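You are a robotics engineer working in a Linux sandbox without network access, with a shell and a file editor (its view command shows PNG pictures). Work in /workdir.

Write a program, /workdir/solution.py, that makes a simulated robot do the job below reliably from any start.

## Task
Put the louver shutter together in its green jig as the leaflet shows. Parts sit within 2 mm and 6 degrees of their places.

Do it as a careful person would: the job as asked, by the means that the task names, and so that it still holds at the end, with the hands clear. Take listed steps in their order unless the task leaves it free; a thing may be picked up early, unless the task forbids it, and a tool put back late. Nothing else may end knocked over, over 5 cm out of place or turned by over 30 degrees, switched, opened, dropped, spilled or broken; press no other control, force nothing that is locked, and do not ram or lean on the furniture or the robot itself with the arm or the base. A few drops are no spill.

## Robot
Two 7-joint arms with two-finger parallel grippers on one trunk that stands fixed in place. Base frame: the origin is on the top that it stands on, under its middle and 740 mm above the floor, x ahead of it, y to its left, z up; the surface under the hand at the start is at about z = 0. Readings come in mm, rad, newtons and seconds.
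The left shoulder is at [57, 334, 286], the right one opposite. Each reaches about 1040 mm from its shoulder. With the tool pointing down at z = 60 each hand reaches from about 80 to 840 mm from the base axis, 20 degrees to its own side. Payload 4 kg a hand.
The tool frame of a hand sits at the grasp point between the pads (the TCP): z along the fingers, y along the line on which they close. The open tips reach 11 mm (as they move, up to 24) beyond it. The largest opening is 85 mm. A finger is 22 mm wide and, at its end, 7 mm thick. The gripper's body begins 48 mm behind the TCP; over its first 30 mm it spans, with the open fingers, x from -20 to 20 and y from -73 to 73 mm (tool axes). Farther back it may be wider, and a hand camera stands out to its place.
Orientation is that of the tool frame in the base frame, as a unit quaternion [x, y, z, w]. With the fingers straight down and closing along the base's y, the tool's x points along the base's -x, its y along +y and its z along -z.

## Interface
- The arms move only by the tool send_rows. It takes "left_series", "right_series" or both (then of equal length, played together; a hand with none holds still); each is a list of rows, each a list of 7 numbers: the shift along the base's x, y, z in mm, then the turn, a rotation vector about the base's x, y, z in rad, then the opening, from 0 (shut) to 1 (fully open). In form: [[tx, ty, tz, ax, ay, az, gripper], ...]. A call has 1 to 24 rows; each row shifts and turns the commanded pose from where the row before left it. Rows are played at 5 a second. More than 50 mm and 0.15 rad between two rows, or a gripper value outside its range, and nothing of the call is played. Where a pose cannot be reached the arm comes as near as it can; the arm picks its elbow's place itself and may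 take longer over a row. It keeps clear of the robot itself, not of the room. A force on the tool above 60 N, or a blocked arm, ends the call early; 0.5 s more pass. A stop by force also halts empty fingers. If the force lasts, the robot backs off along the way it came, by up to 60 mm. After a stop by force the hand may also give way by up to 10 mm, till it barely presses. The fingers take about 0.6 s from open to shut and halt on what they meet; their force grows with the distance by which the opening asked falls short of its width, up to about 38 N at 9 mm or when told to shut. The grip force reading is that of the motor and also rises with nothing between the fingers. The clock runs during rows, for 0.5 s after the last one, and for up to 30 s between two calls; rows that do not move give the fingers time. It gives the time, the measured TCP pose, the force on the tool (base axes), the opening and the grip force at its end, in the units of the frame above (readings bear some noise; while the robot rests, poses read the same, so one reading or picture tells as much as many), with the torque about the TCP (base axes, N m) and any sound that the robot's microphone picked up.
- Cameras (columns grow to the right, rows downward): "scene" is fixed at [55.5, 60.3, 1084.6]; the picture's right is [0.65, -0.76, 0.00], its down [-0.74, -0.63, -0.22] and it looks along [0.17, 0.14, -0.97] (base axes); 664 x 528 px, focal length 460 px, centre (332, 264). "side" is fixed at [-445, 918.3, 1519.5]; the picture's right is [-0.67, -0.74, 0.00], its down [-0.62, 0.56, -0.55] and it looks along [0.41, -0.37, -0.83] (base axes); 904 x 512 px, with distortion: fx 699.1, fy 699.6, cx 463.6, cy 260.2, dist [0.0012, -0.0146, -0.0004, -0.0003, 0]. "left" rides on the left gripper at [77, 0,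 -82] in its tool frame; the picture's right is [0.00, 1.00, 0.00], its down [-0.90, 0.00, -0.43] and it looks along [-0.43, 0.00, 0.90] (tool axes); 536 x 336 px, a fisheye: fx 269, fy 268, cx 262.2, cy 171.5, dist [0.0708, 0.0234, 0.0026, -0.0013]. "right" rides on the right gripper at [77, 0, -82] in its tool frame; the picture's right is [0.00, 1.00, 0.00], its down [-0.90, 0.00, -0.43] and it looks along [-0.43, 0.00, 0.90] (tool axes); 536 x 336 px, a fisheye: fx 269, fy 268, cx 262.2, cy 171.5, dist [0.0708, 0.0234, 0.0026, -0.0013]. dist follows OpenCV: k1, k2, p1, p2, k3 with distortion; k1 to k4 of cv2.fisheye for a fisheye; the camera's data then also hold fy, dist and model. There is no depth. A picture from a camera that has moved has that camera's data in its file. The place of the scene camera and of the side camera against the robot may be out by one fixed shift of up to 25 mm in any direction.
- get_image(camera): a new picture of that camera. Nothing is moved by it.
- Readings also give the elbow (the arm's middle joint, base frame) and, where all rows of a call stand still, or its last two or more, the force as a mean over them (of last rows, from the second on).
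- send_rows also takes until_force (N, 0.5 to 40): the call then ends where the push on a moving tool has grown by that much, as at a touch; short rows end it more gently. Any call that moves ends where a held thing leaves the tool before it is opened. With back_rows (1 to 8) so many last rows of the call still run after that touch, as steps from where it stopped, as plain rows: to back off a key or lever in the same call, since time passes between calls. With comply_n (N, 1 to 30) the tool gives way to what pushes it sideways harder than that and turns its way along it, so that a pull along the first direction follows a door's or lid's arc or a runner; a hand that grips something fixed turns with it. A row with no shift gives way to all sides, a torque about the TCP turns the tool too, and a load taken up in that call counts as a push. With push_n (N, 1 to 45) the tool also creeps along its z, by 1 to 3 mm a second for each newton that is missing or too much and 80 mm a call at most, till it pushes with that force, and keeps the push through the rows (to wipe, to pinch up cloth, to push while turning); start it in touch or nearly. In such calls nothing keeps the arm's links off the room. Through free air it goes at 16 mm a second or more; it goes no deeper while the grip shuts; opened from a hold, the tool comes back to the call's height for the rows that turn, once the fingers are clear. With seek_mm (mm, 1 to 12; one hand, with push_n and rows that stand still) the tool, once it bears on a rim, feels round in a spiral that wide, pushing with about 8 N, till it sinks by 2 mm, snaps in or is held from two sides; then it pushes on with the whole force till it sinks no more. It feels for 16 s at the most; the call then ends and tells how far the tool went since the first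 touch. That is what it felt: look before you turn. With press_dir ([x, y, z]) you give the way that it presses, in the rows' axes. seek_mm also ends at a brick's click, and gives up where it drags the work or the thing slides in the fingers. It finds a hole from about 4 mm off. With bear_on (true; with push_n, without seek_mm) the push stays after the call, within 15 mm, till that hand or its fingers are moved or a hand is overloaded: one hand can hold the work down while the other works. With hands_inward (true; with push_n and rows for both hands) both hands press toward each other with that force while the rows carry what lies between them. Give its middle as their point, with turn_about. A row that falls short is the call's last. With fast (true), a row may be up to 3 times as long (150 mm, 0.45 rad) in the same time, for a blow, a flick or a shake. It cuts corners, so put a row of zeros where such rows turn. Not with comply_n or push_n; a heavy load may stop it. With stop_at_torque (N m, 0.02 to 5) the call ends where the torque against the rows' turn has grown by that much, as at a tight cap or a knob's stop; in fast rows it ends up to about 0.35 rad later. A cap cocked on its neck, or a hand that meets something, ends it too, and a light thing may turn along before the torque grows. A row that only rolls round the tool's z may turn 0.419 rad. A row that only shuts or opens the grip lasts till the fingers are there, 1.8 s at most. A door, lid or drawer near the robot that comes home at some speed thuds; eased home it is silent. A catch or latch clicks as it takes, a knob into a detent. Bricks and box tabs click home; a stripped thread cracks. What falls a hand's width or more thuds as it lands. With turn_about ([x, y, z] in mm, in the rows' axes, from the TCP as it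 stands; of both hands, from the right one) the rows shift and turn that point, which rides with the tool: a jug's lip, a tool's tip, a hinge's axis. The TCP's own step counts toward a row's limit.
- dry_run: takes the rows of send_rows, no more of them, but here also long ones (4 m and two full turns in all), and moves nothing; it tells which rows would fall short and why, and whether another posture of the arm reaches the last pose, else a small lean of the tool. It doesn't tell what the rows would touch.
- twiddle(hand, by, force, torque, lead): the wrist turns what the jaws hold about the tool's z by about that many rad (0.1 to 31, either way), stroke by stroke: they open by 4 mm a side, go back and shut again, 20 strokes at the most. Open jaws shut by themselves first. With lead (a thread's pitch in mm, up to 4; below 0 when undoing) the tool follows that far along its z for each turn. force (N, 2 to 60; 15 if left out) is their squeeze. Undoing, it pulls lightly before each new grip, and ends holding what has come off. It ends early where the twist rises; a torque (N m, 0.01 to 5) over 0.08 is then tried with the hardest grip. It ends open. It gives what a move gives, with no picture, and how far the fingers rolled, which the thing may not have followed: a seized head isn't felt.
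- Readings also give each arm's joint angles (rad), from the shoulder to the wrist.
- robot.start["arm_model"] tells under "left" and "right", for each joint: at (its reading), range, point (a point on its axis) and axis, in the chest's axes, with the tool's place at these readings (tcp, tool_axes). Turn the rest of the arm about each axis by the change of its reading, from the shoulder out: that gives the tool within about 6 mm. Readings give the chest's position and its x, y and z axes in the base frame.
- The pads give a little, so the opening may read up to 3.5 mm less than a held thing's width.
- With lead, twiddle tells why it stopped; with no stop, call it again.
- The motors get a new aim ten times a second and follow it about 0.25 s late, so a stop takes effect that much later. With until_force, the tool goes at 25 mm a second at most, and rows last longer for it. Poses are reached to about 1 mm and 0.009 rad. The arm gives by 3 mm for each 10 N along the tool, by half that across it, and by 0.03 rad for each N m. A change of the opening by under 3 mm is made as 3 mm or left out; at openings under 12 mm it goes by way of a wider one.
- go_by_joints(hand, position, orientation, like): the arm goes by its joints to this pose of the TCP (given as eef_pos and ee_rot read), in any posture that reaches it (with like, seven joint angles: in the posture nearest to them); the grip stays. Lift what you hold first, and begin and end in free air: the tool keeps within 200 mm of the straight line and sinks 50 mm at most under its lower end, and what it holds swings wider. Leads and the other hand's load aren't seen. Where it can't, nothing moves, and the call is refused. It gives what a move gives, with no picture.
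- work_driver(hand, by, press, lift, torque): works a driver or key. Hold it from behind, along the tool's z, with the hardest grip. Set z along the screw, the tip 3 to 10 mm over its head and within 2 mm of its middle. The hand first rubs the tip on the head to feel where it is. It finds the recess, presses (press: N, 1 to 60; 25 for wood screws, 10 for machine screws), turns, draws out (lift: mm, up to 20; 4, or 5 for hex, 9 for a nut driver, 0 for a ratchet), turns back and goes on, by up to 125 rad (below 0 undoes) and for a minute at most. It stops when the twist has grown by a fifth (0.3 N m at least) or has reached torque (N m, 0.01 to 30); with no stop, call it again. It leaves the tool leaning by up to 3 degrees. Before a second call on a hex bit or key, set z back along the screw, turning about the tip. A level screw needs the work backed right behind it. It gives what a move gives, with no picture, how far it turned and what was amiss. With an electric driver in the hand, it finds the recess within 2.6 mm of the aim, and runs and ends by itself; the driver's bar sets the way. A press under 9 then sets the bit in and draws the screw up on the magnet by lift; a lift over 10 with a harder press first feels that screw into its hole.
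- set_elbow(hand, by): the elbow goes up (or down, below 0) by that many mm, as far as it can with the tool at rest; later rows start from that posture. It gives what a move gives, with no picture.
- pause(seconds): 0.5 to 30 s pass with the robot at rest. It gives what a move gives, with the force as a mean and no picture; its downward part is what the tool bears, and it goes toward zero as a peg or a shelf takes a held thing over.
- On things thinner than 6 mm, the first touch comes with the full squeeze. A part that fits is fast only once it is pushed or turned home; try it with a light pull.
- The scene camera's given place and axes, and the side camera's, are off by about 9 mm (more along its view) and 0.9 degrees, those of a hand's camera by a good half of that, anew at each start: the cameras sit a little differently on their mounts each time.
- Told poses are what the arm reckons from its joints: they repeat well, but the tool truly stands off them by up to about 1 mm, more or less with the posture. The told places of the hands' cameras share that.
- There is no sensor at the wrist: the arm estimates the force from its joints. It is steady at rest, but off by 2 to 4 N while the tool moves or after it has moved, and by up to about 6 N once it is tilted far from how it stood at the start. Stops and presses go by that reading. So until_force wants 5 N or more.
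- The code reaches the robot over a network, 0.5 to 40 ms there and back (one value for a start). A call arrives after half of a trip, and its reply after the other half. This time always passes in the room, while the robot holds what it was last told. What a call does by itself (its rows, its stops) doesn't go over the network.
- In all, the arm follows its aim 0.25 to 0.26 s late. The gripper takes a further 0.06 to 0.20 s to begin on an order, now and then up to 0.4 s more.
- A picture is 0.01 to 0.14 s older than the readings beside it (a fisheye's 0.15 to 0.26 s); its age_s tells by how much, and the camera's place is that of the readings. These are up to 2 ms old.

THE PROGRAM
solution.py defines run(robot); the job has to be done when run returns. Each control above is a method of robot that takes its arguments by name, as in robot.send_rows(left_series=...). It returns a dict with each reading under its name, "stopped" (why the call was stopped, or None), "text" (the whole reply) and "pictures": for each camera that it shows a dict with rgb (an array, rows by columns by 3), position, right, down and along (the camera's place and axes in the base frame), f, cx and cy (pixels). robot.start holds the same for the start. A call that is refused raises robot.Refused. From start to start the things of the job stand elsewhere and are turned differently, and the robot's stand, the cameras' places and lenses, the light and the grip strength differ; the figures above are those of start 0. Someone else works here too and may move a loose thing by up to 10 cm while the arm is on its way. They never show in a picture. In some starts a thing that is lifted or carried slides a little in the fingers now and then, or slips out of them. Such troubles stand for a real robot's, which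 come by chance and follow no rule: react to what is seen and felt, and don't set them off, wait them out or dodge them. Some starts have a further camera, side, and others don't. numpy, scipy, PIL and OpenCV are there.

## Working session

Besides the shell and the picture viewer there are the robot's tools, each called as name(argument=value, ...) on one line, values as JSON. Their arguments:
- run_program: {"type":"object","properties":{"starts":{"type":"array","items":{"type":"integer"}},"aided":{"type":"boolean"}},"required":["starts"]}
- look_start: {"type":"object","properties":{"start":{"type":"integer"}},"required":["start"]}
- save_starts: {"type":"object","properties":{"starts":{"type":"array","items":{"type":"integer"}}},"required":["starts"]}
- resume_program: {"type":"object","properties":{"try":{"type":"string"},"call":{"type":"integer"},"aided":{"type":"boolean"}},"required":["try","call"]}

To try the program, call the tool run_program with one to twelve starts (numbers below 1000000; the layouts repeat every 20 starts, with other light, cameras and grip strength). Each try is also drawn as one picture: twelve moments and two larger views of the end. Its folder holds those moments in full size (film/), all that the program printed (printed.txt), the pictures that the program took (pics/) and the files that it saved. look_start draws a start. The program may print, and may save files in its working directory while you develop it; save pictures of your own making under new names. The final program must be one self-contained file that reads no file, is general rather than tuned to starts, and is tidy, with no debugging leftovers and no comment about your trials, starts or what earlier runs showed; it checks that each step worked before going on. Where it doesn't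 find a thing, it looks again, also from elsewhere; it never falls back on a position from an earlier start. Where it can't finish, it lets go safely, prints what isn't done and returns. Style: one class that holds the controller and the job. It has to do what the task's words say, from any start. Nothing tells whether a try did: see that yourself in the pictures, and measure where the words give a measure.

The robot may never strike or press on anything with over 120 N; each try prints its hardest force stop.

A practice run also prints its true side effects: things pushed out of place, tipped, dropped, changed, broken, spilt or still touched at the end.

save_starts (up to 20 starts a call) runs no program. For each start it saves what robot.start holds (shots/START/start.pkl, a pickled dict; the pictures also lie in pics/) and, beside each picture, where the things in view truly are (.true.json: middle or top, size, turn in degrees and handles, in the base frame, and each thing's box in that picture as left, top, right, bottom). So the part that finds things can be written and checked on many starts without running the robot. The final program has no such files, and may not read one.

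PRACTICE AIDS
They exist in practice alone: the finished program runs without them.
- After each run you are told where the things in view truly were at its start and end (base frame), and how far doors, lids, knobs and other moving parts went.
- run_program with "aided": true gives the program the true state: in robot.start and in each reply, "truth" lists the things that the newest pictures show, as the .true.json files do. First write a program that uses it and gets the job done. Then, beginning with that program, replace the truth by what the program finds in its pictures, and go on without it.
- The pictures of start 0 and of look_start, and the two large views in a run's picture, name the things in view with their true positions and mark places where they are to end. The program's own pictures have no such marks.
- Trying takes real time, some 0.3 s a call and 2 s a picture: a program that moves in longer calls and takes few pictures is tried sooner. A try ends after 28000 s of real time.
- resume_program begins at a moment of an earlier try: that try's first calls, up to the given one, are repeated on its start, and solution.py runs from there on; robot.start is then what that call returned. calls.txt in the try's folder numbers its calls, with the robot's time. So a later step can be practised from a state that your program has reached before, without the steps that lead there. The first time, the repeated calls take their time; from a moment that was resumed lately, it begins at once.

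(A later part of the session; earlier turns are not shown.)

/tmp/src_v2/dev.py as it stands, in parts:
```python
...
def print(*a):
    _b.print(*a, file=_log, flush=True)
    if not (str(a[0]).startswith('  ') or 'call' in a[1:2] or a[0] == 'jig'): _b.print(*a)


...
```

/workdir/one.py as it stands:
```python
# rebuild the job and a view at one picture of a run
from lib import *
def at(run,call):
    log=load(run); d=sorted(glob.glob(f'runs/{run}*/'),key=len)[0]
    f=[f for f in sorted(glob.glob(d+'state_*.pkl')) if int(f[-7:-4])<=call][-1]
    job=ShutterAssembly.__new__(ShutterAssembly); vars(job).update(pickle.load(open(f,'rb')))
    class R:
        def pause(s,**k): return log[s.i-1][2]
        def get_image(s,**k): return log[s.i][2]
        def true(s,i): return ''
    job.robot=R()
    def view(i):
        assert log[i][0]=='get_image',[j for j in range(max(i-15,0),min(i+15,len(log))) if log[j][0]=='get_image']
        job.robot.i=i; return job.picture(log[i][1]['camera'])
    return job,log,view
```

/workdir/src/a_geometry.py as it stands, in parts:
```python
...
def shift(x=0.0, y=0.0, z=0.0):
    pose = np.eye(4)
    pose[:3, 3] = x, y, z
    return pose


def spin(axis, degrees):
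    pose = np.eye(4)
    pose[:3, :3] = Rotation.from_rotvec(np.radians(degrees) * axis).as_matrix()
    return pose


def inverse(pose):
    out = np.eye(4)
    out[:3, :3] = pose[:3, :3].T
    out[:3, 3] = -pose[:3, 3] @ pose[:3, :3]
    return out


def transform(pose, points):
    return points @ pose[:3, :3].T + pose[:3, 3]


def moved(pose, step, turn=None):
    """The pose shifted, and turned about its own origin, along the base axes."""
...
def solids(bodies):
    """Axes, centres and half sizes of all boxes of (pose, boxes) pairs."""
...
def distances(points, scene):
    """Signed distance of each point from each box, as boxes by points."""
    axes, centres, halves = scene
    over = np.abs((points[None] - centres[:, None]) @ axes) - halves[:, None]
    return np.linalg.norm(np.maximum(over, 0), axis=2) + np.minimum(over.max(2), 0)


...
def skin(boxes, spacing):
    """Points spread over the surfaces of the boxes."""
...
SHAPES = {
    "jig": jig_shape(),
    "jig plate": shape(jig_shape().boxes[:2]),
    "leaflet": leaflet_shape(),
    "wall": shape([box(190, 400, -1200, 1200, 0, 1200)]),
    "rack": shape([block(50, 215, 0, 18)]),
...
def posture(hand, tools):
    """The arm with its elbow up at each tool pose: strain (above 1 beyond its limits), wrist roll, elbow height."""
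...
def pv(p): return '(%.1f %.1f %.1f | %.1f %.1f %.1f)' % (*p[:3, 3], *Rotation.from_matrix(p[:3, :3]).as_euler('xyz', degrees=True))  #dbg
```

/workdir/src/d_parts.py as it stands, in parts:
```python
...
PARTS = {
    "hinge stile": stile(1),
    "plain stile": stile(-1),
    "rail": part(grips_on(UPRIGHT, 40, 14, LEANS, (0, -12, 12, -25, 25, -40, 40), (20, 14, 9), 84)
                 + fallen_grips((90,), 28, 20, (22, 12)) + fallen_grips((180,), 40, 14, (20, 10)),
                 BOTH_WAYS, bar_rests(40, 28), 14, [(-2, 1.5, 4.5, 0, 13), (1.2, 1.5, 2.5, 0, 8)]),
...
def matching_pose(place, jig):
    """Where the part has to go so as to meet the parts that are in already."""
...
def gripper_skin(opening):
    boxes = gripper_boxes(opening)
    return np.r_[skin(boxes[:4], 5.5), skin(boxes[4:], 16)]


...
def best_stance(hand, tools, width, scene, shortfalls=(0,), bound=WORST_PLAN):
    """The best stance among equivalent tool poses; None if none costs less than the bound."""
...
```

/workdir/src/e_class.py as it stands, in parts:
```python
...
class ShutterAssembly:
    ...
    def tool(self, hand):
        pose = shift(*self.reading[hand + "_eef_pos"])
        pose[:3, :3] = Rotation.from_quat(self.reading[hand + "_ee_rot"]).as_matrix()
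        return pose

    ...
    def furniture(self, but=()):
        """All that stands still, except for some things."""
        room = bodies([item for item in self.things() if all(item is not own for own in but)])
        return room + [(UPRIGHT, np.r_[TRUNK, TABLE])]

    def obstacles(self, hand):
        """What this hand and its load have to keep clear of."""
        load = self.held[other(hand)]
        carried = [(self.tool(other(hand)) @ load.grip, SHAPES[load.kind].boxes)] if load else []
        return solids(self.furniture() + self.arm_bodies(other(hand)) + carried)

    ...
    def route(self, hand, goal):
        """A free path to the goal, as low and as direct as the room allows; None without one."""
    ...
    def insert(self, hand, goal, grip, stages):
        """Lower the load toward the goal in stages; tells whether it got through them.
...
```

run_program(starts=[0,4,10,12], aided=true)

```text
start 0: the program ran to its end; ended at 1339 s after 743 calls; force stops 0; side effects: none; picture: runs/024_start0/film.png
truly, at the start (base frame, mm): hinge stile middle [205.0, 453.0, 14.0], turned 174.0 degrees; plain stile middle [284.0, 532.0, 14.0], turned 177.0 degrees; shutter rail middle [339.0, -200.0, 14.0], turned 176.0 degrees; cover strip middle [277.0, 590.0, 5.0], turned 0.0 degrees; shutter rail middle [520.0, -81.0, 14.0], turned -79.0 degrees; cover strip middle [319.0, 653.0, 5.0], turned 0.0 degrees; corner peg middle [336.0, -14.0, 19.0], turned 83.0 degrees; corner peg middle [262.0, 12.0, 19.0], turned 154.0 degrees; corner peg middle [366.0, -59.0, 19.0], turned 104.0 degrees; corner peg middle [349.0, 18.0, 19.0], turned -73.0 degrees; louver slat middle [202.0, -26.0, 22.0], turned -90.0 degrees; louver slat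 middle [202.0, -54.0, 22.0], turned -90.0 degrees; louver slat middle [202.0, -82.0, 22.0], turned -90.0 degrees; louver slat middle [202.0, -110.0, 22.0], turned -90.0 degrees; louver slat middle [202.0, -138.0, 22.0], turned -90.0 degrees; louver slat middle [202.0, -166.0, 22.0], turned -90.0 degrees
truly, at the end (base frame, mm): hinge stile middle [156.0, 220.0, 26.0], turned -90.0 degrees; plain stile middle [315.0, 221.0, 26.0], turned -90.0 degrees; shutter rail middle [238.0, 90.0, 26.0], turned -90.0 degrees; cover strip middle [277.0, 590.0, 5.0], turned 0.0 degrees; shutter rail middle [236.0, 351.0, 26.0], turned 90.0 degrees; cover strip middle [319.0, 653.0, 5.0], turned 0.0 degrees; corner peg middle [336.0, -14.0, 19.0], turned 83.0 degrees; corner peg middle [159.0, 350.0, 34.0], turned 31.0 degrees; corner peg middle [366.0, -59.0, 19.0], turned 104.0 degrees; corner peg middle [349.0, 18.0, 19.0], turned -73.0 degrees; louver slat middle [202.0, -26.0, 22.0], turned -90.0 degrees; louver slat middle [202.0, -54.0, 22.0], turned -90.0 degrees; louver slat middle [202.0, -82.0, 22.0], turned -90.0 degrees; louver slat middle [202.0, -110.0, 22.0], turned -90.0 degrees; louver slat middle [202.0, -138.0, 22.0], turned -90.0 degrees; louver slat middle [202.0, -166.0, 22.0], turned -90.0 degrees
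hinge stile: the hinge stile slipped out of the hand
MISHAP at call 118 right (262.5 266.9 84.7 | 180.0 -12.0 90.2) {'hinge stile'}
hinge stile: the hinge stile is not where it was
MISHAP at call 145 right (265.3 267.9 80.3 | -180.0 -12.4 80.7) {'hinge stile'}
hinge stile: there is no way to bring it
MISHAP at call 228 right (263.0 265.9 95.5 | -179.7 -12.2 90.1) set()
hinge stile: there is no way to bring it
MISHAP at call 300 right (262.6 266.9 95.5 | -179.5 -12.0 89.9) set()
hinge stile: there is no way to bring it
MISHAP at call 374 right (262.4 266.4 96.2 | -179.7 -12.5 90.0) set()
hinge stile: there is no way to bring it
MISHAP at call 439 right (262.8 266.1 95.5 | -179.7 -12.2 90.0) set()
hinge stile: it is not in its place
MISHAP at call 514 right (159.7 217.0 99.9 | -179.8 0.2 89.8) {'hinge stile'}
rail 1: there is no way to bring it
MISHAP at call 621 left (511.7 -82.4 81.8 | 179.9 24.4 -169.4) set()
peg 1: the right hand did not get through: None
MISHAP at call 718 right (161.4 348.3 103.8 | 179.8 10.6 -45.3) set()
peg 1: the right hand did not get through: None
MISHAP at call 721 right (165.5 346.0 107.3 | -179.7 10.2 -44.8) set()
peg 1: the right hand did not get through: None
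MISHAP at call 724 right (169.5 343.1 112.2 | -179.2 10.2 -44.7) set()
peg 1: the right hand did not get through: None
MISHAP at call 727 right (169.5 343.1 111.8 | -179.3 10.2 -44.7) set()
peg 1: the right hand did not get through: None
MISHAP at call 730 right (169.5 343.1 111.8 | -179.3 10.2 -44.7) set()
peg 1: the right hand did not get through: None
MISHAP at call 733 right (169.5 343.1 111.8 | -179.3 10.2 -44.7) set()
peg 1: the right hand did not get through: None
MISHAP at call 736 right (169.5 343.1 111.8 | -179.3 10.2 -44.7) set()
peg 1: the right hand did not get through: None
MISHAP at call 739 right (169.5 343.1 111.8 | -179.3 10.1 -44.7) set()
Giving up: peg 1 could not be put in.
Not done: peg 2, peg 3, peg 4, slat 1, slat 2, slat 3, slat 4, slat 5, slat 6, slat 7, cover 1, cover 2
calls 743 real 794 cpu 337 robot t 1338.9

start 4: the program ran to its end; ended at 953 s after 622 calls; force stops 0; side effects: none; picture: runs/024_start4/film.png
truly, at the start (base frame, mm): hinge stile middle [301.0, 343.0, 14.0], turned 175.0 degrees; plain stile middle [330.0, 412.0, 14.0], turned -179.0 degrees; shutter rail middle [370.0, -267.0, 14.0], turned -4.0 degrees; cover strip middle [268.0, 518.0, 5.0], turned -3.0 degrees; shutter rail middle [515.0, -271.0, 14.0], turned -177.0 degrees; cover strip middle [315.0, 591.0, 5.0], turned -2.0 degrees; corner peg middle [193.0, -77.0, 19.0], turned -52.0 degrees; corner peg middle [430.0, 165.0, 5.0], turned -90.0 degrees; corner peg middle [507.0, -129.0, 19.0], turned 65.0 degrees; corner peg middle [426.0, -86.0, 19.0], turned -100.0 degrees; louver slat middle [252.0, -126.0, 22.0], turned -90.0 degrees; louver slat middle [252.0, -154.0, 22.0], turned -90.0 degrees; louver slat middle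 [252.0, -182.0, 22.0], turned -90.0 degrees; louver slat middle [252.0, -210.0, 22.0], turned -90.0 degrees; louver slat middle [252.0, -238.0, 22.0], turned -90.0 degrees; louver slat middle [252.0, -266.0, 22.0], turned -90.0 degrees
truly, at the end (base frame, mm): hinge stile middle [206.0, 120.0, 26.0], turned -90.0 degrees; plain stile middle [365.0, 120.0, 26.0], turned -90.0 degrees; shutter rail middle [287.0, 250.0, 26.0], turned -90.0 degrees; cover strip middle [365.0, 120.0, 45.0], turned -89.0 degrees; shutter rail middle [288.0, -10.0, 26.0], turned 90.0 degrees; cover strip middle [209.0, 120.0, 45.0], turned -90.0 degrees; corner peg middle [209.0, 250.0, 34.0], turned -123.0 degrees; corner peg middle [366.0, -10.0, 34.0], turned 33.0 degrees; corner peg middle [365.0, 250.0, 34.0], turned 79.0 degrees; corner peg middle [209.0, -10.0, 34.0], turned -101.0 degrees; louver slat middle [287.0, 206.0, 28.0], turned -90.0 degrees; louver slat middle [288.0, 177.0, 28.0], turned -90.0 degrees; louver slat middle [287.0, 148.0, 28.0], turned -90.0 degrees; louver slat middle [288.0, 119.0, 28.0], turned -90.0 degrees; louver slat middle [287.0, 90.0, 28.0], turned -90.0 degrees; louver slat middle [288.0, 61.0, 28.0], turned -90.0 degrees
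peg 4: the left hand did not get through: stopped in row 11 (left hand): the held thing left the tool; the commanded pose is now the measured one
MISHAP at call 260 left (357.7 -26.1 98.1 | 179.8 -1.6 -75.6) {'peg'}
The shutter is together.
calls 622 real 487 cpu 59 robot t 952.8

start 10: the program ran to its end; ended at 848 s after 580 calls; force stops 0; side effects: none; picture: runs/024_start10/film.png
truly, at the start (base frame, mm): hinge stile middle [377.0, 255.0, 14.0], turned -180.0 degrees; plain stile middle [404.0, 327.0, 14.0], turned -176.0 degrees; shutter rail middle [414.0, -325.0, 14.0], turned 5.0 degrees; cover strip middle [377.0, 390.0, 5.0], turned 0.0 degrees; shutter rail middle [616.0, -295.0, 14.0], turned 47.0 degrees; cover strip middle [267.0, 510.0, 5.0], turned -10.0 degrees; corner peg middle [344.0, 200.0, 19.0], turned 132.0 degrees; corner peg middle [489.0, 76.0, 19.0], turned -99.0 degrees; corner peg middle [483.0, 103.0, 5.0], turned -91.0 degrees; corner peg middle [511.0, 122.0, 19.0], turned -14.0 degrees; louver slat middle [302.0, -226.0, 22.0], turned -90.0 degrees; louver slat middle [302.0, -254.0, 22.0], turned -90.0 degrees; louver slat middle [302.0, -282.0, 22.0], turned -90.0 degrees; louver slat middle [302.0, -310.0, 22.0], turned -90.0 degrees; louver slat middle [302.0, -338.0, 22.0], turned -90.0 degrees; louver slat middle [302.0, -366.0, 22.0], turned -90.0 degrees
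truly, at the end (base frame, mm): hinge stile middle [256.0, 20.0, 26.0], turned -90.0 degrees; plain stile middle [415.0, 20.0, 26.0], turned -90.0 degrees; shutter rail middle [338.0, 150.0, 26.0], turned 90.0 degrees; cover strip middle [415.0, 19.0, 45.0], turned -90.0 degrees; shutter rail middle [338.0, -110.0, 26.0], turned -90.0 degrees; cover strip middle [259.0, 19.0, 45.0], turned -90.0 degrees; corner peg middle [259.0, 150.0, 34.0], turned 147.0 degrees; corner peg middle [259.0, -110.0, 34.0], turned -146.0 degrees; corner peg middle [415.0, -110.0, 34.0], turned -78.0 degrees; corner peg middle [415.0, 150.0, 34.0], turned -11.0 degrees; louver slat middle [338.0, 107.0, 28.0], turned -90.0 degrees; louver slat middle [337.0, 78.0, 28.0], turned -90.0 degrees; louver slat middle [338.0, 49.0, 28.0], turned -90.0 degrees; louver slat middle [337.0, 20.0, 28.0], turned -90.0 degrees; louver slat middle [338.0, -9.0, 28.0], turned -90.0 degrees; louver slat middle [338.0, -38.0, 28.0], turned -90.0 degrees
The shutter is together.
calls 580 real 436 cpu 54 robot t 847.5

start 12: the program ran to its end; ended at 945 s after 536 calls; force stops 0; side effects: none; picture: runs/024_start12/film.png
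truly, at the start (base frame, mm): hinge stile middle [351.0, 442.0, 14.0], turned -177.0 degrees; plain stile middle [344.0, 512.0, 14.0], turned -178.0 degrees; shutter rail middle [431.0, -93.0, 14.0], turned -7.0 degrees; cover strip middle [379.0, 577.0, 5.0], turned 1.0 degrees; shutter rail middle [504.0, -110.0, 14.0], turned 0.0 degrees; cover strip middle [352.0, 672.0, 5.0], turned 165.0 degrees; corner peg middle [469.0, 185.0, 5.0], turned 31.0 degrees; corner peg middle [574.0, -62.0, 19.0], turned 64.0 degrees; corner peg middle [494.0, 299.0, 19.0], turned 81.0 degrees; corner peg middle [512.0, 27.0, 19.0], turned 116.0 degrees; louver slat middle [302.0, -26.0, 22.0], turned -90.0 degrees; louver slat middle [302.0, -54.0, 22.0], turned -90.0 degrees; louver slat middle [302.0, -82.0, 22.0], turned -90.0 degrees; louver slat middle [302.0, -110.0, 22.0], turned -90.0 degrees; louver slat middle [302.0, -138.0, 22.0], turned -90.0 degrees; louver slat middle [302.0, -166.0, 22.0], turned -90.0 degrees
truly, at the end (base frame, mm): hinge stile middle [257.0, 221.0, 26.0], turned -90.0 degrees; plain stile middle [415.0, 220.0, 26.0], turned -90.0 degrees; shutter rail middle [337.0, 350.0, 26.0], turned 90.0 degrees; cover strip middle [379.0, 577.0, 5.0], turned 1.0 degrees; shutter rail middle [338.0, 90.0, 26.0], turned -90.0 degrees; cover strip middle [352.0, 672.0, 5.0], turned 165.0 degrees; corner peg middle [473.0, 187.0, 5.0], turned 51.0 degrees; corner peg middle [415.0, 351.0, 34.0], turned -171.0 degrees; corner peg middle [259.0, 351.0, 34.0], turned 123.0 degrees; corner peg middle [260.0, 91.0, 34.0], turned 105.0 degrees; louver slat middle [302.0, -26.0, 22.0], turned -90.0 degrees; louver slat middle [302.0, -54.0, 22.0], turned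 -90.0 degrees; louver slat middle [302.0, -82.0, 22.0], turned -90.0 degrees; louver slat middle [302.0, -110.0, 22.0], turned -90.0 degrees; louver slat middle [302.0, -138.0, 22.0], turned -90.0 degrees; louver slat middle [302.0, -166.0, 22.0], turned -90.0 degrees
peg 4: the fingers did not get the peg
MISHAP at call 267 left (474.6 184.6 78.0 | 179.9 0.2 2.1) {'peg'}
peg 4: there is no way to take hold of the peg
MISHAP at call 279 left (474.9 184.8 200.1 | -179.9 -0.1 90.4) {'peg'}
peg 4: there is no way to take hold of the peg
MISHAP at call 291 left (475.0 184.7 199.0 | 180.0 -0.2 91.0) {'peg'}
peg 4: no peg is to be seen
MISHAP at call 341 right (329.8 -680.2 320.1 | -179.9 0.1 -45.2) {'peg'}
peg 4: no peg is to be seen
MISHAP at call 385 right (379.9 -549.5 319.8 | 179.7 0.2 -114.8) {'peg'}
peg 4: no peg is to be seen
MISHAP at call 439 right (509.4 49.9 199.3 | -179.9 0.1 150.2) {'peg'}
peg 4: no peg is to be seen
MISHAP at call 490 right (329.6 -679.9 320.3 | 179.8 -0.2 -45.0) {'peg'}
peg 4: no peg is to be seen
MISHAP at call 534 right (379.8 -549.8 320.0 | -179.8 -0.3 -115.2) {'peg'}
Giving up: peg 4 could not be put in.
Not done: peg 4, slat 1, slat 2, slat 3, slat 4, slat 5, slat 6, slat 7, cover 1, cover 2
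calls 536 real 472 cpu 141 robot t 944.6
```

```bash
cd /workdir; cut -c1-260 runs/024_start0/log.txt | head -150
```

```text
  elbow 10 [ 29.  16. -30.  88.   8.  78. -55.] [ 0.6  -0.5  -1.   -0.    0.01  0.  ]
  elbow 12 [ 45.  22.  32.  79. -12.  82. -83.] [ 0.7 -1.8  0.   0.  -0.   0. ]
  elbow 13 [-11.  18.  45.  87. -12.  80. -23.] [ 0.6  -0.1   0.8  -0.01  0.01 -0.  ]
  elbow 35 [ 63.  43. -19.  65.  13.  74. 102.] [-0.31  0.12  0.9   0.01 -0.    0.  ]
  elbow 11 [ 15.  20. -21. 114.   5.  77. 103.] [-0.41  0.92  0.1  -0.    0.   -0.  ]
jig (237.2 221.4 12.0 | 0.0 -0.0 0.1) leaflet (426.1 258.0 6.0 | 0.0 30.0 4.6) 0.9 ['(-1.7 -1.1 -11.4 | -0.0 0.7 -0.0)', '(-4.8 -1.0 -9.3 | -0.5 0.3 -0.0)']
  found peg (336.1 -12.8 19.0 | 0.0 0.0 56.4) 0.96 True
  found peg (366.5 -57.9 19.0 | 0.0 0.0 57.1) 0.96 True
  found peg (349.8 19.5 19.0 | 0.0 0.0 52.9) 0.95 True
  found peg (262.7 13.0 19.0 | 0.0 -0.0 110.5) 0.94 True
  found rail (339.7 -198.7 14.0 | -0.0 -0.0 85.9) 0.92 True
  found rail (520.8 -80.0 14.0 | -0.0 -0.0 10.7) 0.9 True
  found hinge stile (205.0 452.3 14.1 | -0.0 -0.0 173.8) 0.9 True
  found plain stile (284.3 534.1 14.1 | 0.0 0.0 176.8) 0.83 True
  found cover (319.0 656.2 4.6 | -0.0 -0.0 -0.5) 0.79 True
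  found cover (276.5 592.4 4.6 | 0.0 -0.0 0.1) 0.75 True
hinge stile call 61 left cost 13.7 0.3 grip (-9.4 0.0 17.7 | 180.0 24.0 180.0) 44  cpu 0.3
  look 0.81 (204.6 450.6 14.1 | -0.0 -0.0 173.6) moved [-0.4 -1.7  0. ] true-est [-0.2  0.4 -0.1] tilt 0
  gripped 34.1 37.9 [0.1, -1.1, 0.8] (-0.5 0.0 -0.6 | -0.0 -0.0 0.2)
  in hand 0.8 (-0.3 -1.1 -0.2 | 0.1 -0.3 0.1) 34.1 true-est [-0.2  1.2 -0.1] tilt 0
  aside (262.2 221.5 30.0 | -0.0 0.0 -149.9) 1.3 8
   [73] stopped in row 12 (left hand): the force on the tool changed by as much as was asked; the 
hinge stile call 75 right cost 3.6 0.0 grip (4.8 0.0 30.0 | 180.0 -12.0 180.0) 44  cpu 0.3
  look 0.85 (262.8 222.3 30.0 | -0.0 0.0 -150.0) moved [0.6 0.8 0. ] true-est [ 0.7  0.3 -0. ] tilt 0
  gripped 34.1 38.3 [0.8, -1.4, 1.9] (0.3 0.2 0.1 | -0.3 -0.1 0.1)
  in hand 0.92 (0.4 -0.5 0.3 | 0.3 -0.0 0.0) 34.1 true-est [ 0.3  0.8 -0.4] tilt 0
  aside (262.2 271.5 30.0 | 0.0 0.0 -89.9) 1.0 13
hinge stile call 91 right cost 1.0 0.0 grip (4.8 -0.0 17.0 | 180.0 -12.0 180.0) 44  cpu 0.2
  look 0.86 (263.9 271.8 30.0 | 0.0 0.0 -90.2) moved [1.7 0.3 0. ] true-est [ 0.8 -1.1 -0. ] tilt 0
  gripped 34.1 37.4 [-0.7, 0.1, 0.8] (-0.5 -0.2 -0.2 | 0.1 0.2 0.1)
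  in hand 0.89 (-0.6 -0.3 0.5 | 0.5 -0.4 -0.0) 34.1 true-est [ 0.9  0.1 -0.1] tilt 0
  aside (262.2 271.5 30.0 | 0.0 0.0 -89.9) 1.0 13
hinge stile call 106 right cost 1.0 0.0 grip (4.8 0.0 17.0 | 180.0 -12.0 -180.0) 44  cpu 0.1
  look 0.86 (262.6 271.6 30.0 | 0.0 0.0 -89.7) moved [0.4 0.1 0. ] true-est [ 0.6 -0.8 -0. ] tilt 0
  gripped 34.1 37.9 [0.9, -1.5, 0.8] (0.1 0.1 -0.1 | 0.0 -0.1 0.1)
hinge stile: the hinge stile slipped out of the hand
MISHAP at call 118 right (262.5 266.9 84.7 | 180.0 -12.0 90.2) {'hinge stile'}
   [119] stopped in row 1 (right hand): the held thing left the tool; the commanded pose is now the
  elbow 16 [ 67.  50. -11.  49.   9.  82. 105.] [-0.6  0.1  0.2 -0.  -0.  -0. ]
  stray hinge stile [17304] [(0.86, '(265.6 273.1 30.3 | -0.2 0.2 -99.1)'), (0.57, '(270.2 301.8 30.7 | -0.0 0.4 -99.1)')]
  elbow 12 [  79.   52.   23.   47.  -18.   84. -101.] [-0.3   0.31  0.1  -0.    0.    0.  ]
  stray hinge stile [17515] [(0.86, '(265.6 273.1 30.3 | -0.2 0.2 -99.1)'), (0.45, '(262.8 256.9 30.6 | -179.7 0.6 80.7)')]
  adopted true-est [ 1.6 -0.6 -0.3] tilt 0
hinge stile call 142 right cost 1.0 0.0 grip (4.8 0.0 17.0 | -180.0 -12.0 -180.0) 44  cpu 0.1
  look 0.07 (271.6 272.1 30.4 | -0.3 0.4 -95.8) moved [ 6.  -0.9  0.1] 
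hinge stile: the hinge stile is not where it was
MISHAP at call 145 right (265.3 267.9 80.3 | -180.0 -12.4 80.7) {'hinge stile'}
  stray hinge stile [15507] [(0.91, '(190.8 226.9 30.3 | -0.1 0.2 -94.1)'), (0.65, '(190.8 226.9 30.3 | 0.4 -0.2 85.9)')]
  elbow 12 [  85.   41.   16.   68.  -11.   73. -102.] [-0.42  0.89  1.    0.    0.01  0.  ]
  elbow 24 [ 70.  41. -13.  67.   9.  72. 104.] [0.18 0.59 0.3  0.   0.   0.  ]
  stray hinge stile [16384] [(0.89, '(190.8 227.0 30.4 | -0.0 0.2 -94.1)'), (0.61, '(190.7 226.9 30.4 | 0.2 -0.2 85.9)')]
  adopted true-est [ 1.3 -1.  -0.4] tilt 0
hinge stile call 168 right cost 1.3 0.3 grip (4.8 0.0 17.0 | -180.0 -12.0 -180.0) 44  cpu 0.2
  look 0.88 (191.2 226.8 30.4 | 0.1 0.1 -94.1) moved [ 0.4 -0.1  0. ] true-est [ 1.1 -1.3 -0.4] tilt 0
  gripped 34.1 37.5 [0.5, -1.0, 0.4] (0.0 0.2 0.1 | 0.2 -0.2 0.1)
  in hand 0.89 (0.2 0.1 -0.1 | 0.4 -0.0 -0.0) 34.1 true-est [ 1.3 -0.   0.1] tilt 0
  aside (262.2 271.5 30.0 | 0.0 0.0 -89.9) 1.0 13
hinge stile call 184 right cost 1.0 0.0 grip (4.8 0.0 17.0 | -180.0 -12.0 -180.0) 44  cpu 0.1
  look 0.86 (263.0 272.2 30.0 | 0.0 0.0 -90.0) moved [0.8 0.7 0. ] true-est [ 1.2 -1.2 -0. ] tilt 0
  gripped 34.1 37.9 [-0.3, -0.8, 2.0] (-0.2 -0.9 -0.2 | 0.1 -0.1 0.1)
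  in hand 0.89 (-0.5 -0.0 -0.3 | 0.4 -0.1 -0.1) 34.1 true-est [ 1.4 -0.7 -0.6] tilt 0
  aside (262.2 271.5 30.0 | 0.0 0.0 -89.9) 1.0 13
hinge stile call 198 right cost 1.0 0.0 grip (4.8 0.0 17.0 | -180.0 -12.0 -180.0) 44  cpu 0.1
  look 0.85 (262.0 271.7 30.0 | 0.0 0.0 -89.6) moved [-0.2  0.3  0. ] true-est [ 0.7 -0.2 -0. ] tilt 0
  gripped 34.1 37.8 [-0.7, -0.4, 1.3] (-0.1 0.3 0.1 | 0.0 -0.2 -0.0)
  in hand 0.9 (-0.1 -0.2 0.3 | 0.5 0.1 -0.1) 34.1 true-est [ 0.7 -0.4  0.3] tilt 0
  aside (262.2 271.5 30.0 | 0.0 0.0 -89.9) 1.0 13
hinge stile call 212 right cost 1.0 0.0 grip (4.8 0.0 17.0 | -180.0 -12.0 180.0) 44  cpu 0.2
  look 0.86 (262.4 271.7 30.0 | 0.0 0.0 -89.6) moved [0.2 0.3 0. ] true-est [ 0.7 -0.7 -0. ] tilt 0
  gripped 34.1 37.0 [-0.2, -1.4, -0.2] (-0.3 0.3 0.8 | 0.2 -0.1 0.0)
  in hand 0.9 (-0.3 -0.1 0.5 | 0.5 -0.1 -0.0) 34.1 true-est [ 0.9 -0.6 -0.2] tilt 0
  aside (262.2 271.5 30.0 | 0.0 0.0 -89.9) 1.0 13
hinge stile: there is no way to bring it
MISHAP at call 228 right (263.0 265.9 95.5 | -179.7 -12.2 90.1) set()
  elbow 22 [  81.   50.   25.   51.  -19.   82. -100.] [-0.1  0.2  0.7  0.  -0.   0. ]
hinge stile call 240 right cost 1.0 0.0 grip (4.8 0.0 17.0 | -180.0 -12.0 180.0) 44  cpu 0.1
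  look 0.85 (262.9 271.4 30.0 | 0.0 0.0 -89.9) moved [ 0.1 -0.4  0. ] true-est [ 1.4 -1.1 -0. ] tilt 0
  gripped 34.1 38.2 [-0.4, -2.3, 1.4] (0.4 -0.1 0.2 | 0.0 -0.0 -0.3)
  in hand 0.89 (0.2 -0.1 0.3 | 0.4 -0.2 -0.3) 34.1 true-est [ 1.6  0.  -0.2] tilt 0
  aside (262.2 271.5 30.0 | 0.0 0.0 -89.9) 1.0 13
hinge stile call 254 right cost 1.0 0.0 grip (4.8 0.0 17.0 | -180.0 -12.0 180.0) 44  cpu 0.1
  look 0.87 (262.1 271.5 30.0 | 0.0 0.0 -89.7) moved [-0.   0.1  0. ] true-est [ 1.5 -0.4 -0. ] tilt 0
  gripped 34.1 37.9 [-0.4, -1.2, 0.4] (-0.3 -0.3 0.1 | 0.1 -0.1 -0.1)
  in hand 0.9 (-0.3 -0.3 0.4 | 0.5 0.0 -0.2) 34.1 true-est [ 1.6 -0.5 -0.1] tilt 0
  aside (262.2 271.5 30.0 | 0.0 0.0 -89.9) 1.0 13
hinge stile call 268 right cost 1.0 0.0 grip (4.8 0.0 17.0 | -180.0 -12.0 180.0) 44  cpu 0.1
  look 0.87 (263.3 271.8 30.0 | 0.0 0.0 -89.7) moved [1.1 0.4 0. ] true-est [ 0.8 -0.5 -0. ] tilt 0
  gripped 34.1 37.8 [1.1, 0.0, 0.7] (0.5 -0.2 0.5 | 0.2 -0.2 0.3)
  in hand 0.91 (0.4 -0.2 0.4 | 0.5 0.1 0.1) 34.1 true-est [ 1.5 -0.5 -0.1] tilt 0
  aside (262.2 271.5 30.0 | 0.0 0.0 -89.9) 1.0 13
hinge stile call 283 right cost 1.0 0.0 grip (4.8 0.0 17.0 | -180.0 -12.0 -180.0) 44  cpu 0.1
  look 0.85 (262.8 271.8 30.0 | 0.0 0.0 -89.8) moved [0.6 0.4 0. ] true-est [ 0.8 -1.1 -0. ] tilt 0
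  gripped 34.1 37.6 [-0.5, -0.8, 2.9] (0.3 -0.6 -0.0 | -0.3 0.1 0.1)
  in hand 0.91 (0.4 -0.1 -0.1 | 0.4 -0.2 0.0) 34.1 true-est [ 1.5 -0.6 -0.6] tilt 0
  aside (262.2 271.5 30.0 | 0.0 0.0 -89.9) 1.0 13
hinge stile: there is no way to bring it
MISHAP at call 300 right (262.6 266.9 95.5 | -179.5 -12.0 89.9) set()
  elbow 11 [  79.   50.   21.   50.  -16.   83. -102.] [-0.4  0.4  0.4 -0.  -0.   0. ]
  elbow 12 [ 64.  51. -21.  49.  16.  82. 102.] [ 0.   0.5  0.6  0.  -0.   0. ]
hinge stile call 313 right cost 1.0 0.0 grip (4.8 0.0 17.0 | 180.0 -12.0 180.0) 44  cpu 0.1
  look 0.87 (262.6 272.1 30.0 | 0.0 0.0 -89.8) moved [ 0.4 -0.6  0. ] true-est [ 1.1 -0.9 -0. ] tilt 0
  gripped 34.1 37.7 [-0.1, -0.6, 1.6] (-0.4 0.7 -0.1 | 0.4 0.1 -0.1)
  in hand 0.9 (-0.4 -0.3 0.1 | 0.5 -0.1 -0.2) 34.1 true-est [ 1.3 -0.8 -0.5] tilt 0
  aside (262.2 271.5 30.0 | 0.0 0.0 -89.9) 1.0 13
hinge stile call 330 right cost 1.0 0.0 grip (4.8 0.0 17.0 | -180.0 -12.0 -180.0) 44  cpu 0.1
  look 0.85 (262.9 271.7 30.0 | 0.0 0.0 -89.7) moved [0.7 0.2 0. ] true-est [ 1.6 -1.2 -0. ] tilt 0
  gripped 34.1 38.5 [-0.1, -1.9, 0.2] (0.1 -0.2 0.4 | 0.1 0.1 -0.1)
  in hand 0.9 (0.1 -0.3 0.3 | 0.4 -0.3 -0.2) 34.1 true-est [ 1.  -0.5  0.3] tilt 0
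  aside (262.2 271.5 30.0 | 0.0 0.0 -89.9) 1.0 13
hinge stile call 344 right cost 1.0 0.0 grip (4.8 0.0 17.0 | -180.0 -12.0 -180.0) 44  cpu 0.1
  look 0.87 (262.2 272.0 30.0 | 0.0 0.0 -89.7) moved [0.  0.6 0. ] true-est [ 1.  -0.5 -0. ] tilt 0
  gripped 34.1 38.2 [0.6, -1.3, 0.9] (-0.4 0.1 0.4 | -0.0 0.0 -0.2)
  in hand 0.9 (-0.2 -0.1 0.2 | 0.4 -0.2 -0.2) 34.1 true-est [ 0.8 -0.3  0.3] tilt 0
  aside (262.2 271.5 30.0 | 0.0 0.0 -89.9) 1.0 13
hinge stile call 358 right cost 1.0 0.0 grip (4.8 0.0 17.0 | -180.0 -12.0 -180.0) 44  cpu 0.1
  look 0.86 (262.5 271.7 30.0 | 0.0 0.0 -89.6) moved [0.3 0.2 0. ] true-est [ 0.7 -0.7 -0. ] tilt 0
  gripped 34.1 38.0 [0.3, -1.9, 1.1] (0.3 0.2 -0.0 | -0.1 0.2 0.0)
  in hand 0.91 (-0.1 -0.1 0.1 | 0.4 -0.5 -0.0) 34.1 true-est [ 1.1  0.  -0.2] tilt 0
  aside (262.2 271.5 30.0 | 0.0 0.0 -89.9) 1.0 13
hinge stile: there is no way to bring it
MISHAP at call 374 right (262.4 266.4 96.2 | -179.7 -12.5 90.0) set()
hinge stile call 385 right cost 1.0 0.0 grip (4.8 0.0 17.0 | 180.0 -12.0 180.0) 44  cpu 0.1
  look 0.87 (262.5 271.7 30.0 | 0.0 0.0 -90.1) moved [ 0.  -0.5  0. ] true-est [ 0.7 -0.7 -0. ] tilt 0
  gripped 34.1 37.7 [1.3, -2.7, 1.7] (0.4 0.0 0.6 | -0.1 -0.2 -0.2)
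  in hand 0.91 (0.1 -0.2 0.8 | 0.5 0.1 -0.2) 34.1 true-est [ 1.7 -0.5 -0.4] tilt 0
  aside (262.2 271.5 30.0 | 0.0 0.0 -89.9) 1.0 13
hinge stile call 399 right cost 1.0 0.0 grip (4.8 0.0 17.0 | 180.0 -12.0 180.0) 44  cpu 0.1
  look 0.87 (262.7 271.2 30.0 | 0.0 0.0 -89.9) moved [ 0.5 -0.3  0. ] true-est [ 1.2 -1.  -0. ] tilt 0
  gripped 34.1 37.8 [0.0, -3.3, 2.7] (-0.5 0.2 0.5 | -0.2 -0.2 -0.0)
  in hand 0.89 (-0.8 -0.0 0.5 | 0.4 0.1 -0.1) 34.1 true-est [ 1.  -0.8  0. ] tilt 0
  aside (262.2 271.5 30.0 | 0.0 0.0 -89.9) 1.0 13
hinge stile call 413 right cost 1.0 0.0 grip (4.8 0.0 17.0 | 180.0 -12.0 -180.0) 44  cpu 0.1
  look 0.87 (262.3 271.5 30.0 | 0.0 0.0 -89.8) moved [0.1 0.  0. ] true-est [ 1.5 -0.5 -0. ] tilt 0
  gripped 34.1 37.7 [-0.5, -3.3, 2.6] (-0.5 0.7 -0.0 | -0.0 -0.2 0.1)
  in hand 0.9 (-0.5 -0.1 0.2 | 0.5 0.0 -0.0) 34.1 true-est [ 0.9 -0.1  0.2] tilt 0
  aside (262.2 271.5 30.0 | 0.0 0.0 -89.9) 1.0 13
hinge stile call 426 right cost 1.0 0.0 grip (4.8 0.0 17.0 | 180.0 -12.0 -180.0) 44  cpu 0.1
  look 0.86 (262.4 271.6 30.0 | 0.0 0.0 -89.9) moved [0.2 0.2 0. ] true-est [ 0.6 -0.6 -0. ] tilt 0
  gripped 34.1 37.5 [-0.5, -2.3, 1.2] (-0.2 -0.1 0.4 | 0.1 0.0 0.1)
  in hand 0.9 (-0.0 -0.1 0.3 | 0.4 -0.0 -0.1) 34.1 true-est [ 1.6 -0.1 -0.4] tilt 0
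  aside (262.2 271.5 30.0 | 0.0 0.0 -89.9) 1.0 13
hinge stile: there is no way to bring it
MISHAP at call 439 right (262.8 266.1 95.5 | -179.7 -12.2 90.0) set()
  elbow 16 [  80.   50.   23.   50.  -18.   82. -101.] [0.  0.4 0.8 0.  0.  0. ]
hinge stile call 451 right cost 1.0 0.0 grip (4.8 0.0 16.9 | 180.0 -12.0 180.0) 44  cpu 0.1
  look 0.85 (263.4 271.5 30.1 | 0.0 0.0 -89.9) moved [ 0.3 -0.4  0. ] true-est [ 1.5 -0.6 -0.1] tilt 0
  gripped 34.1 37.0 [0.4, -2.7, 1.8] (-0.0 0.2 -0.6 | 0.3 -0.2 -0.1)
  in hand 0.9 (-0.4 -0.4 -0.2 | 0.2 0.3 -0.2) 34.1 true-est [ 1.4 -0.5 -0.4] tilt 0
  aside (262.2 271.5 30.0 | 0.0 0.0 -89.9) 1.0 13
hinge stile call 468 right cost 1.0 0.0 grip (4.8 0.0 16.4 | 180.0 -12.0 180.0) 44  cpu 0.1
```

View /workdir/runs/024_start0/film.png

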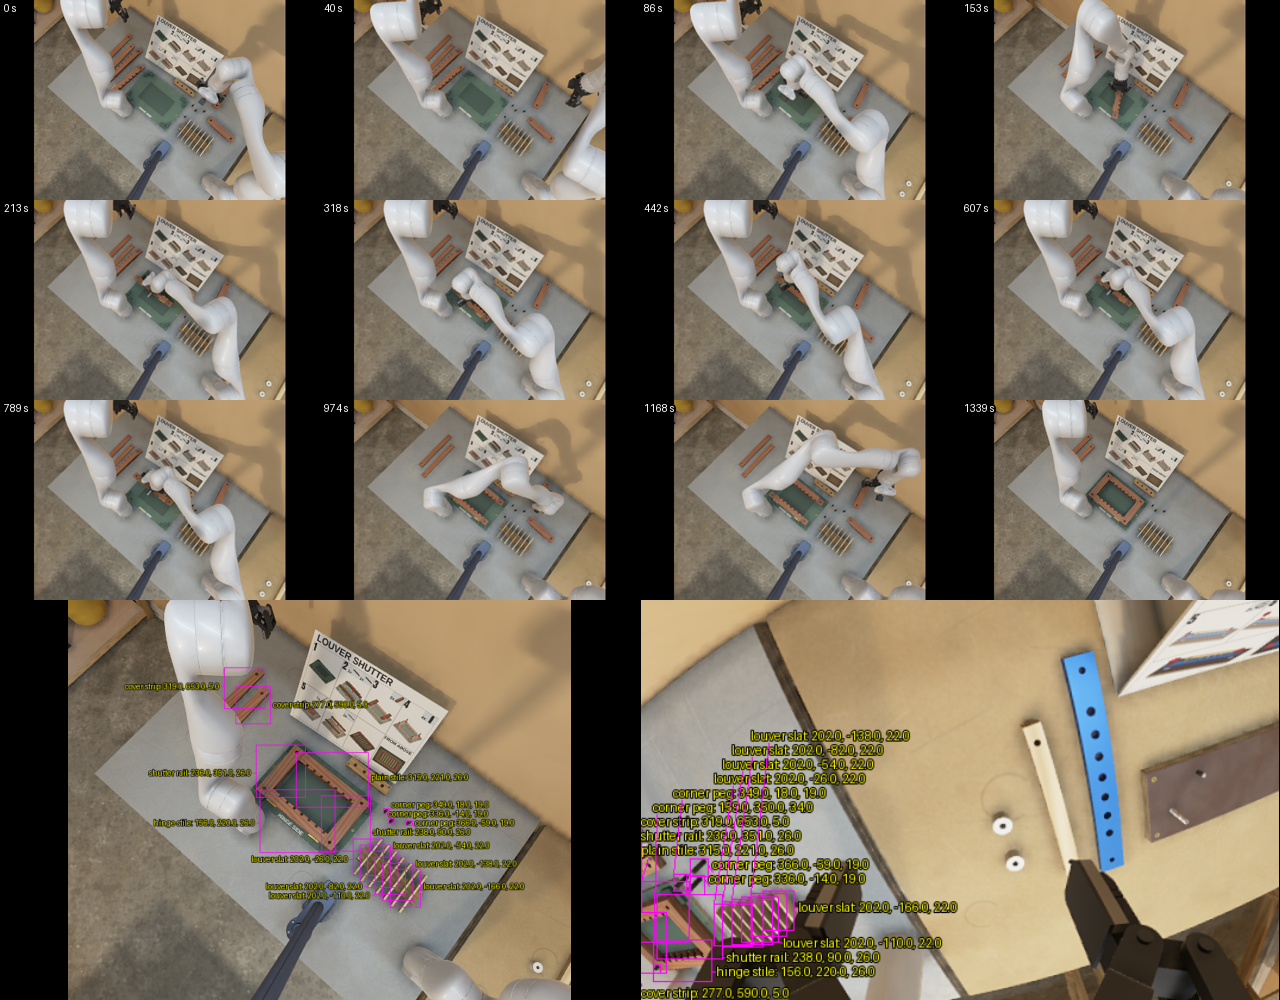

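```bash
cd /workdir; cut -c1-230 runs/024_start0/log.txt | sed -n '151,400p' | grep -v "look 0\|gripped\|in hand" | head -90
```

```text
  aside (262.2 271.5 30.0 | 0.0 0.0 -89.9) 1.0 13
   [483] stopped in row 11 (right hand): the force on the tool changed by as much as was asked; the
hinge stile call 485 right cost 1.0 0.0 grip (4.8 0.0 14.8 | -180.0 -12.0 -180.0) 44  cpu 0.1
  insert (-0.1 2.0 14.5 | -0.2 -0.0 0.0) -> (0.3 2.0 5.3 | -0.2 -0.0 0.0) [0.8, 0.5, -0.1]
  insert (-0.1 0.4 2.5 | 0.1 -0.1 -0.0) -> (-0.1 0.3 2.4 | 0.2 0.1 -0.0) [-2.4, -8.0, 20.0]
  confirm 0.0 (0.0 0.0 0.0 | 0.0 0.0 0.0) [0.1 0. ] true-est [ 1.3 -0.9  0. ] tilt 0
hinge stile: it is not in its place
MISHAP at call 514 right (159.7 217.0 99.9 | -179.8 0.2 89.8) {'hinge stile'}
  elbow 14 [ 73.  39. -13.  71.   8.  71. 104.] [ 0.7  0.7 -0.2 -0.   0.   0. ]
  stray hinge stile [16260] [(0.82, '(159.1 221.9 26.3 | -0.1 0.2 -89.9)'), (0.57, '(159.1 250.9 26.2 | 0.4 0.1 -89.8)')]
  elbow 18 [ 93.  40.  25.  72. -17.  72. -98.] [ 0.41 -0.85  0.3  -0.   -0.   -0.  ]
  elbow 16 [ 74.  39. -12.  70.   8.  71. 104.] [-1.19 -0.35  1.1  -0.   -0.   -0.  ]
  stray hinge stile [16633] [(0.81, '(159.1 221.9 26.4 | 0.1 0.2 -89.9)'), (0.56, '(159.0 221.7 26.5 | 0.2 -0.3 90.2)')]
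  adopted true-est [ 1.9 -0.4 -0.4] tilt 0
plain stile call 540 left cost 5.5 0.0 grip (-9.4 0.0 17.7 | -180.0 24.0 -180.0) 44  cpu 0.4
  insert (-0.2 -1.4 21.5 | -0.1 -0.2 0.1) -> (0.2 -1.6 6.3 | 0.0 0.1 0.1) [-1.8, -3.7, 2.8]
  insert (0.3 -0.2 6.1 | -0.2 0.0 0.2) -> (0.2 0.6 0.6 | -0.1 -0.9 -0.1) [-2.7, -1.5, 7.9]
  confirm 0.93 (-0.6 0.1 0.9 | 0.2 0.1 -0.1) [0.6 1.3] true-est [ 1.1 -0.3 -0.9] tilt 0
rail 1 call 567 left cost 1.5 0.1 grip (-9.2 0.0 19.1 | 180.0 24.0 180.0) 50  cpu 0.5
rail 1 call 582 left cost 1.5 0.1 grip (-9.2 -0.0 19.1 | 180.0 24.0 180.0) 50  cpu 0.6
rail 1 call 595 left cost 1.5 0.1 grip (-9.2 0.0 19.1 | 180.0 24.0 180.0) 50  cpu 0.5
rail 1 call 607 left cost 1.5 0.1 grip (-9.2 -0.0 19.1 | 180.0 24.0 180.0) 50  cpu 0.7
rail 1: there is no way to bring it
MISHAP at call 621 left (511.7 -82.4 81.8 | 179.9 24.4 -169.4) set()
  elbow 13 [ 37.  47. -12.  56.   9.  78. 105.] [-0.6 -0.1 -0.7  0.   0.   0. ]
  elbow 17 [  53.   47.   24.   57.  -17.   79. -100.] [-0.4  0.8 -0.3  0.  -0.   0. ]
rail 1 call 634 left cost 1.5 0.1 grip (-9.2 0.0 19.1 | 180.0 24.0 180.0) 50  cpu 0.6
  insert (-1.9 1.6 24.9 | 0.1 4.8 0.2) -> (-2.3 1.7 12.7 | 0.1 4.9 0.2) [0.3, 0.5, -1.8]
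  insert (1.0 1.2 12.5 | -0.0 2.5 0.1) -> (0.9 1.0 9.0 | -0.1 2.4 0.0) [-3.0, -0.5, 1.2]
  insert (-0.5 1.1 8.7 | 0.2 0.4 0.1) -> (-0.4 0.9 0.6 | 0.1 0.2 0.1) [-1.0, -0.3, 6.8]
  confirm 0.93 (-0.1 1.4 0.6 | -0.2 -0.1 0.2) [1.2 0.8] true-est [-0.   1.8 -0.7] tilt 0
rail 2 call 669 left cost 0.9 0.4 grip (-4.7 0.0 18.3 | 180.0 12.0 180.0) 50  cpu 0.5
  insert (1.8 0.9 25.5 | -0.1 -4.4 0.0) -> (2.4 1.9 13.8 | -0.1 -4.4 0.0) [-0.4, -0.4, -0.6]
  insert (-1.1 1.3 13.1 | -0.2 -3.0 0.0) -> (-0.8 1.3 8.3 | -0.2 -3.0 0.0) [-1.2, -1.2, -0.2]
  insert (-0.3 0.3 8.5 | -0.2 0.0 -0.1) -> (-0.0 0.0 0.0 | 0.0 0.2 0.0) [-0.6, 1.2, 7.8]
  confirm 0.9 (-0.5 0.2 0.3 | -0.0 0.0 0.1) [0.1 0.3] true-est [-0.1  1.2 -0.2] tilt 0
peg 1 call 698 right cost 1.3 0.0 grip (4.5 -4.5 28.4 | 180.0 15.0 -45.0) 19.7  cpu 1.0
  elbow 10 [  82.   55.   15.   59.  -29.   62. -107.] [ 0.7   0.31  0.37 -0.   -0.   -0.  ]
  insert (0.0 -0.4 37.8 | 0.0 0.2 -0.1) -> (-0.4 -0.2 11.9 | 0.1 0.2 -0.1) [1.2, -1.9, 1.2]
peg 1: the right hand did not get through: None
MISHAP at call 718 right (161.4 348.3 103.8 | 179.8 10.6 -45.3) set()
peg 1: the right hand did not get through: None
MISHAP at call 721 right (165.5 346.0 107.3 | -179.7 10.2 -44.8) set()
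peg 1: the right hand did not get through: None
MISHAP at call 724 right (169.5 343.1 112.2 | -179.2 10.2 -44.7) set()
peg 1: the right hand did not get through: None
MISHAP at call 727 right (169.5 343.1 111.8 | -179.3 10.2 -44.7) set()
peg 1: the right hand did not get through: None
MISHAP at call 730 right (169.5 343.1 111.8 | -179.3 10.2 -44.7) set()
peg 1: the right hand did not get through: None
MISHAP at call 733 right (169.5 343.1 111.8 | -179.3 10.2 -44.7) set()
peg 1: the right hand did not get through: None
MISHAP at call 736 right (169.5 343.1 111.8 | -179.3 10.2 -44.7) set()
peg 1: the right hand did not get through: None
MISHAP at call 739 right (169.5 343.1 111.8 | -179.3 10.1 -44.7) set()
Giving up: peg 1 could not be put in.
Not done: peg 2, peg 3, peg 4, slat 1, slat 2, slat 3, slat 4, slat 5, slat 6, slat 7, cover 1, cover 2
calls 743 real 794 cpu 337 robot t 1338.9
```

```bash
cd /workdir; cat > /tmp/q.py <<'EOF'
import sys; sys.path.insert(0,'/workdir')
from one import *
job,log,view=at('024_start0',101)
for i in range(91,103): print(i,log[i][0],str(log[i][2].get('right_eef_pos')),log[i][2].get('stopped'))
job.reading=log[100][2]
print(job.reading['left_eef_pos'],job.reading['left_elbow'],np.degrees(job.reading['left_joint angles']).round())
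print(pv(job.tool('right')))
it=[i for i in job.loose if i.kind=='hinge stile'][0]
job.loose.remove(it); job.held['right']=it; job.opening['right']=0; it.width=34
it.grip=inverse(shift(4.8,0,17)@spin(Z,180)@spin(Y,-12)@spin(X,180)); print(pv(inverse(it.grip)), pv(job.tool('right')@it.grip))
place=job.places[0]; goal=matching_pose(place,job.jig); kind=PARTS[it.kind]
tools=goal@kind.alike@inverse(it.grip)
st=best_stance('right',tools,34,solids(job.furniture()),kind.shortfalls); print(st and (st.cost,pv(st.tool)))
hover=moved(st.tool,20*Z)
pts=np.r_[gripper_skin(0.),transform(it.grip,skin(SHAPES[it.kind].boxes,9))]
sc=job.obstacles('right')
for h in (0,20,40,60,100,200):
    p=transform(moved(hover,h*Z),pts); d=distances(p,sc); b=d.min(1).argmin(); print(h,d.min(),sc[1][b],sc[2][b],p[d[b].argmin()], posture('right',moved(hover,h*Z)))
print(job.route('right',hover) is not None)
EOF
python3 /tmp/q.py
```

```text
91 send_rows [263.9, 266.6, 108.4] None
92 send_rows [261.8, 266.6, 79.8] None
93 pause [261.8, 266.7, 80.0] None
94 get_image None None
95 send_rows [263.8, 267.0, 79.7] None
96 send_rows [263.8, 267.2, 79.9] None
97 send_rows [263.4, 266.3, 46.6] None
98 send_rows [263.7, 266.4, 47.1] None
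99 send_rows [263.8, 266.3, 84.9] None
100 pause [263.9, 266.4, 84.6] None
101 get_image None None
102 send_rows [262.5, 266.1, 91.4] None
[419.2, 579.0, 319.2] [176.0, 386.9, 685.8] [-24.  18.  16.  83.  -5.  80.  19.]
(263.9 266.4 84.6 | -179.9 -12.3 89.7)
(4.8 -0.0 17.0 | 180.0 -12.0 180.0) (263.9 271.3 67.6 | -0.1 0.3 -90.3)
(np.float64(0.5911737558677324), '(159.2 216.5 43.0 | 180.0 -12.0 90.1)')
0 8.900286930096154 [118.   358.45 485.9 ] [ 55.    55.   265.08] [109.18 263.22 237.2 ] namespace(strain=array([0.38]), roll=array([-15.58]), elbow=array([599.13]))
20 6.2630410569270465 [118.   358.45 485.9 ] [ 55.    55.   265.08] [109.18 265.58 246.12] namespace(strain=array([0.24]), roll=array([-15.16]), elbow=array([608.67]))
40 3.7913579164460676 [118.   358.45 485.9 ] [ 55.    55.   265.08] [109.17 267.94 255.03] namespace(strain=array([0.1]), roll=array([-14.79]), elbow=array([617.38]))
60 5.934087366276181 [118.   358.45 485.9 ] [ 55.    55.   265.08] [109.17 267.94 275.03] namespace(strain=array([0.]), roll=array([-14.46]), elbow=array([625.28]))
100 10.060724544898221 [ 58.5 330.  172.5] [ 53.5  52.  172.5] [109.17 267.94 315.03] namespace(strain=array([0.]), roll=array([-13.89]), elbow=array([638.75]))
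200 0.7608319993524688 [118.   358.45 485.9 ] [ 55.    55.   265.08] [144.15 289.6  390.32] namespace(strain=array([0.]), roll=array([-12.82]), elbow=array([660.32]))
False
```

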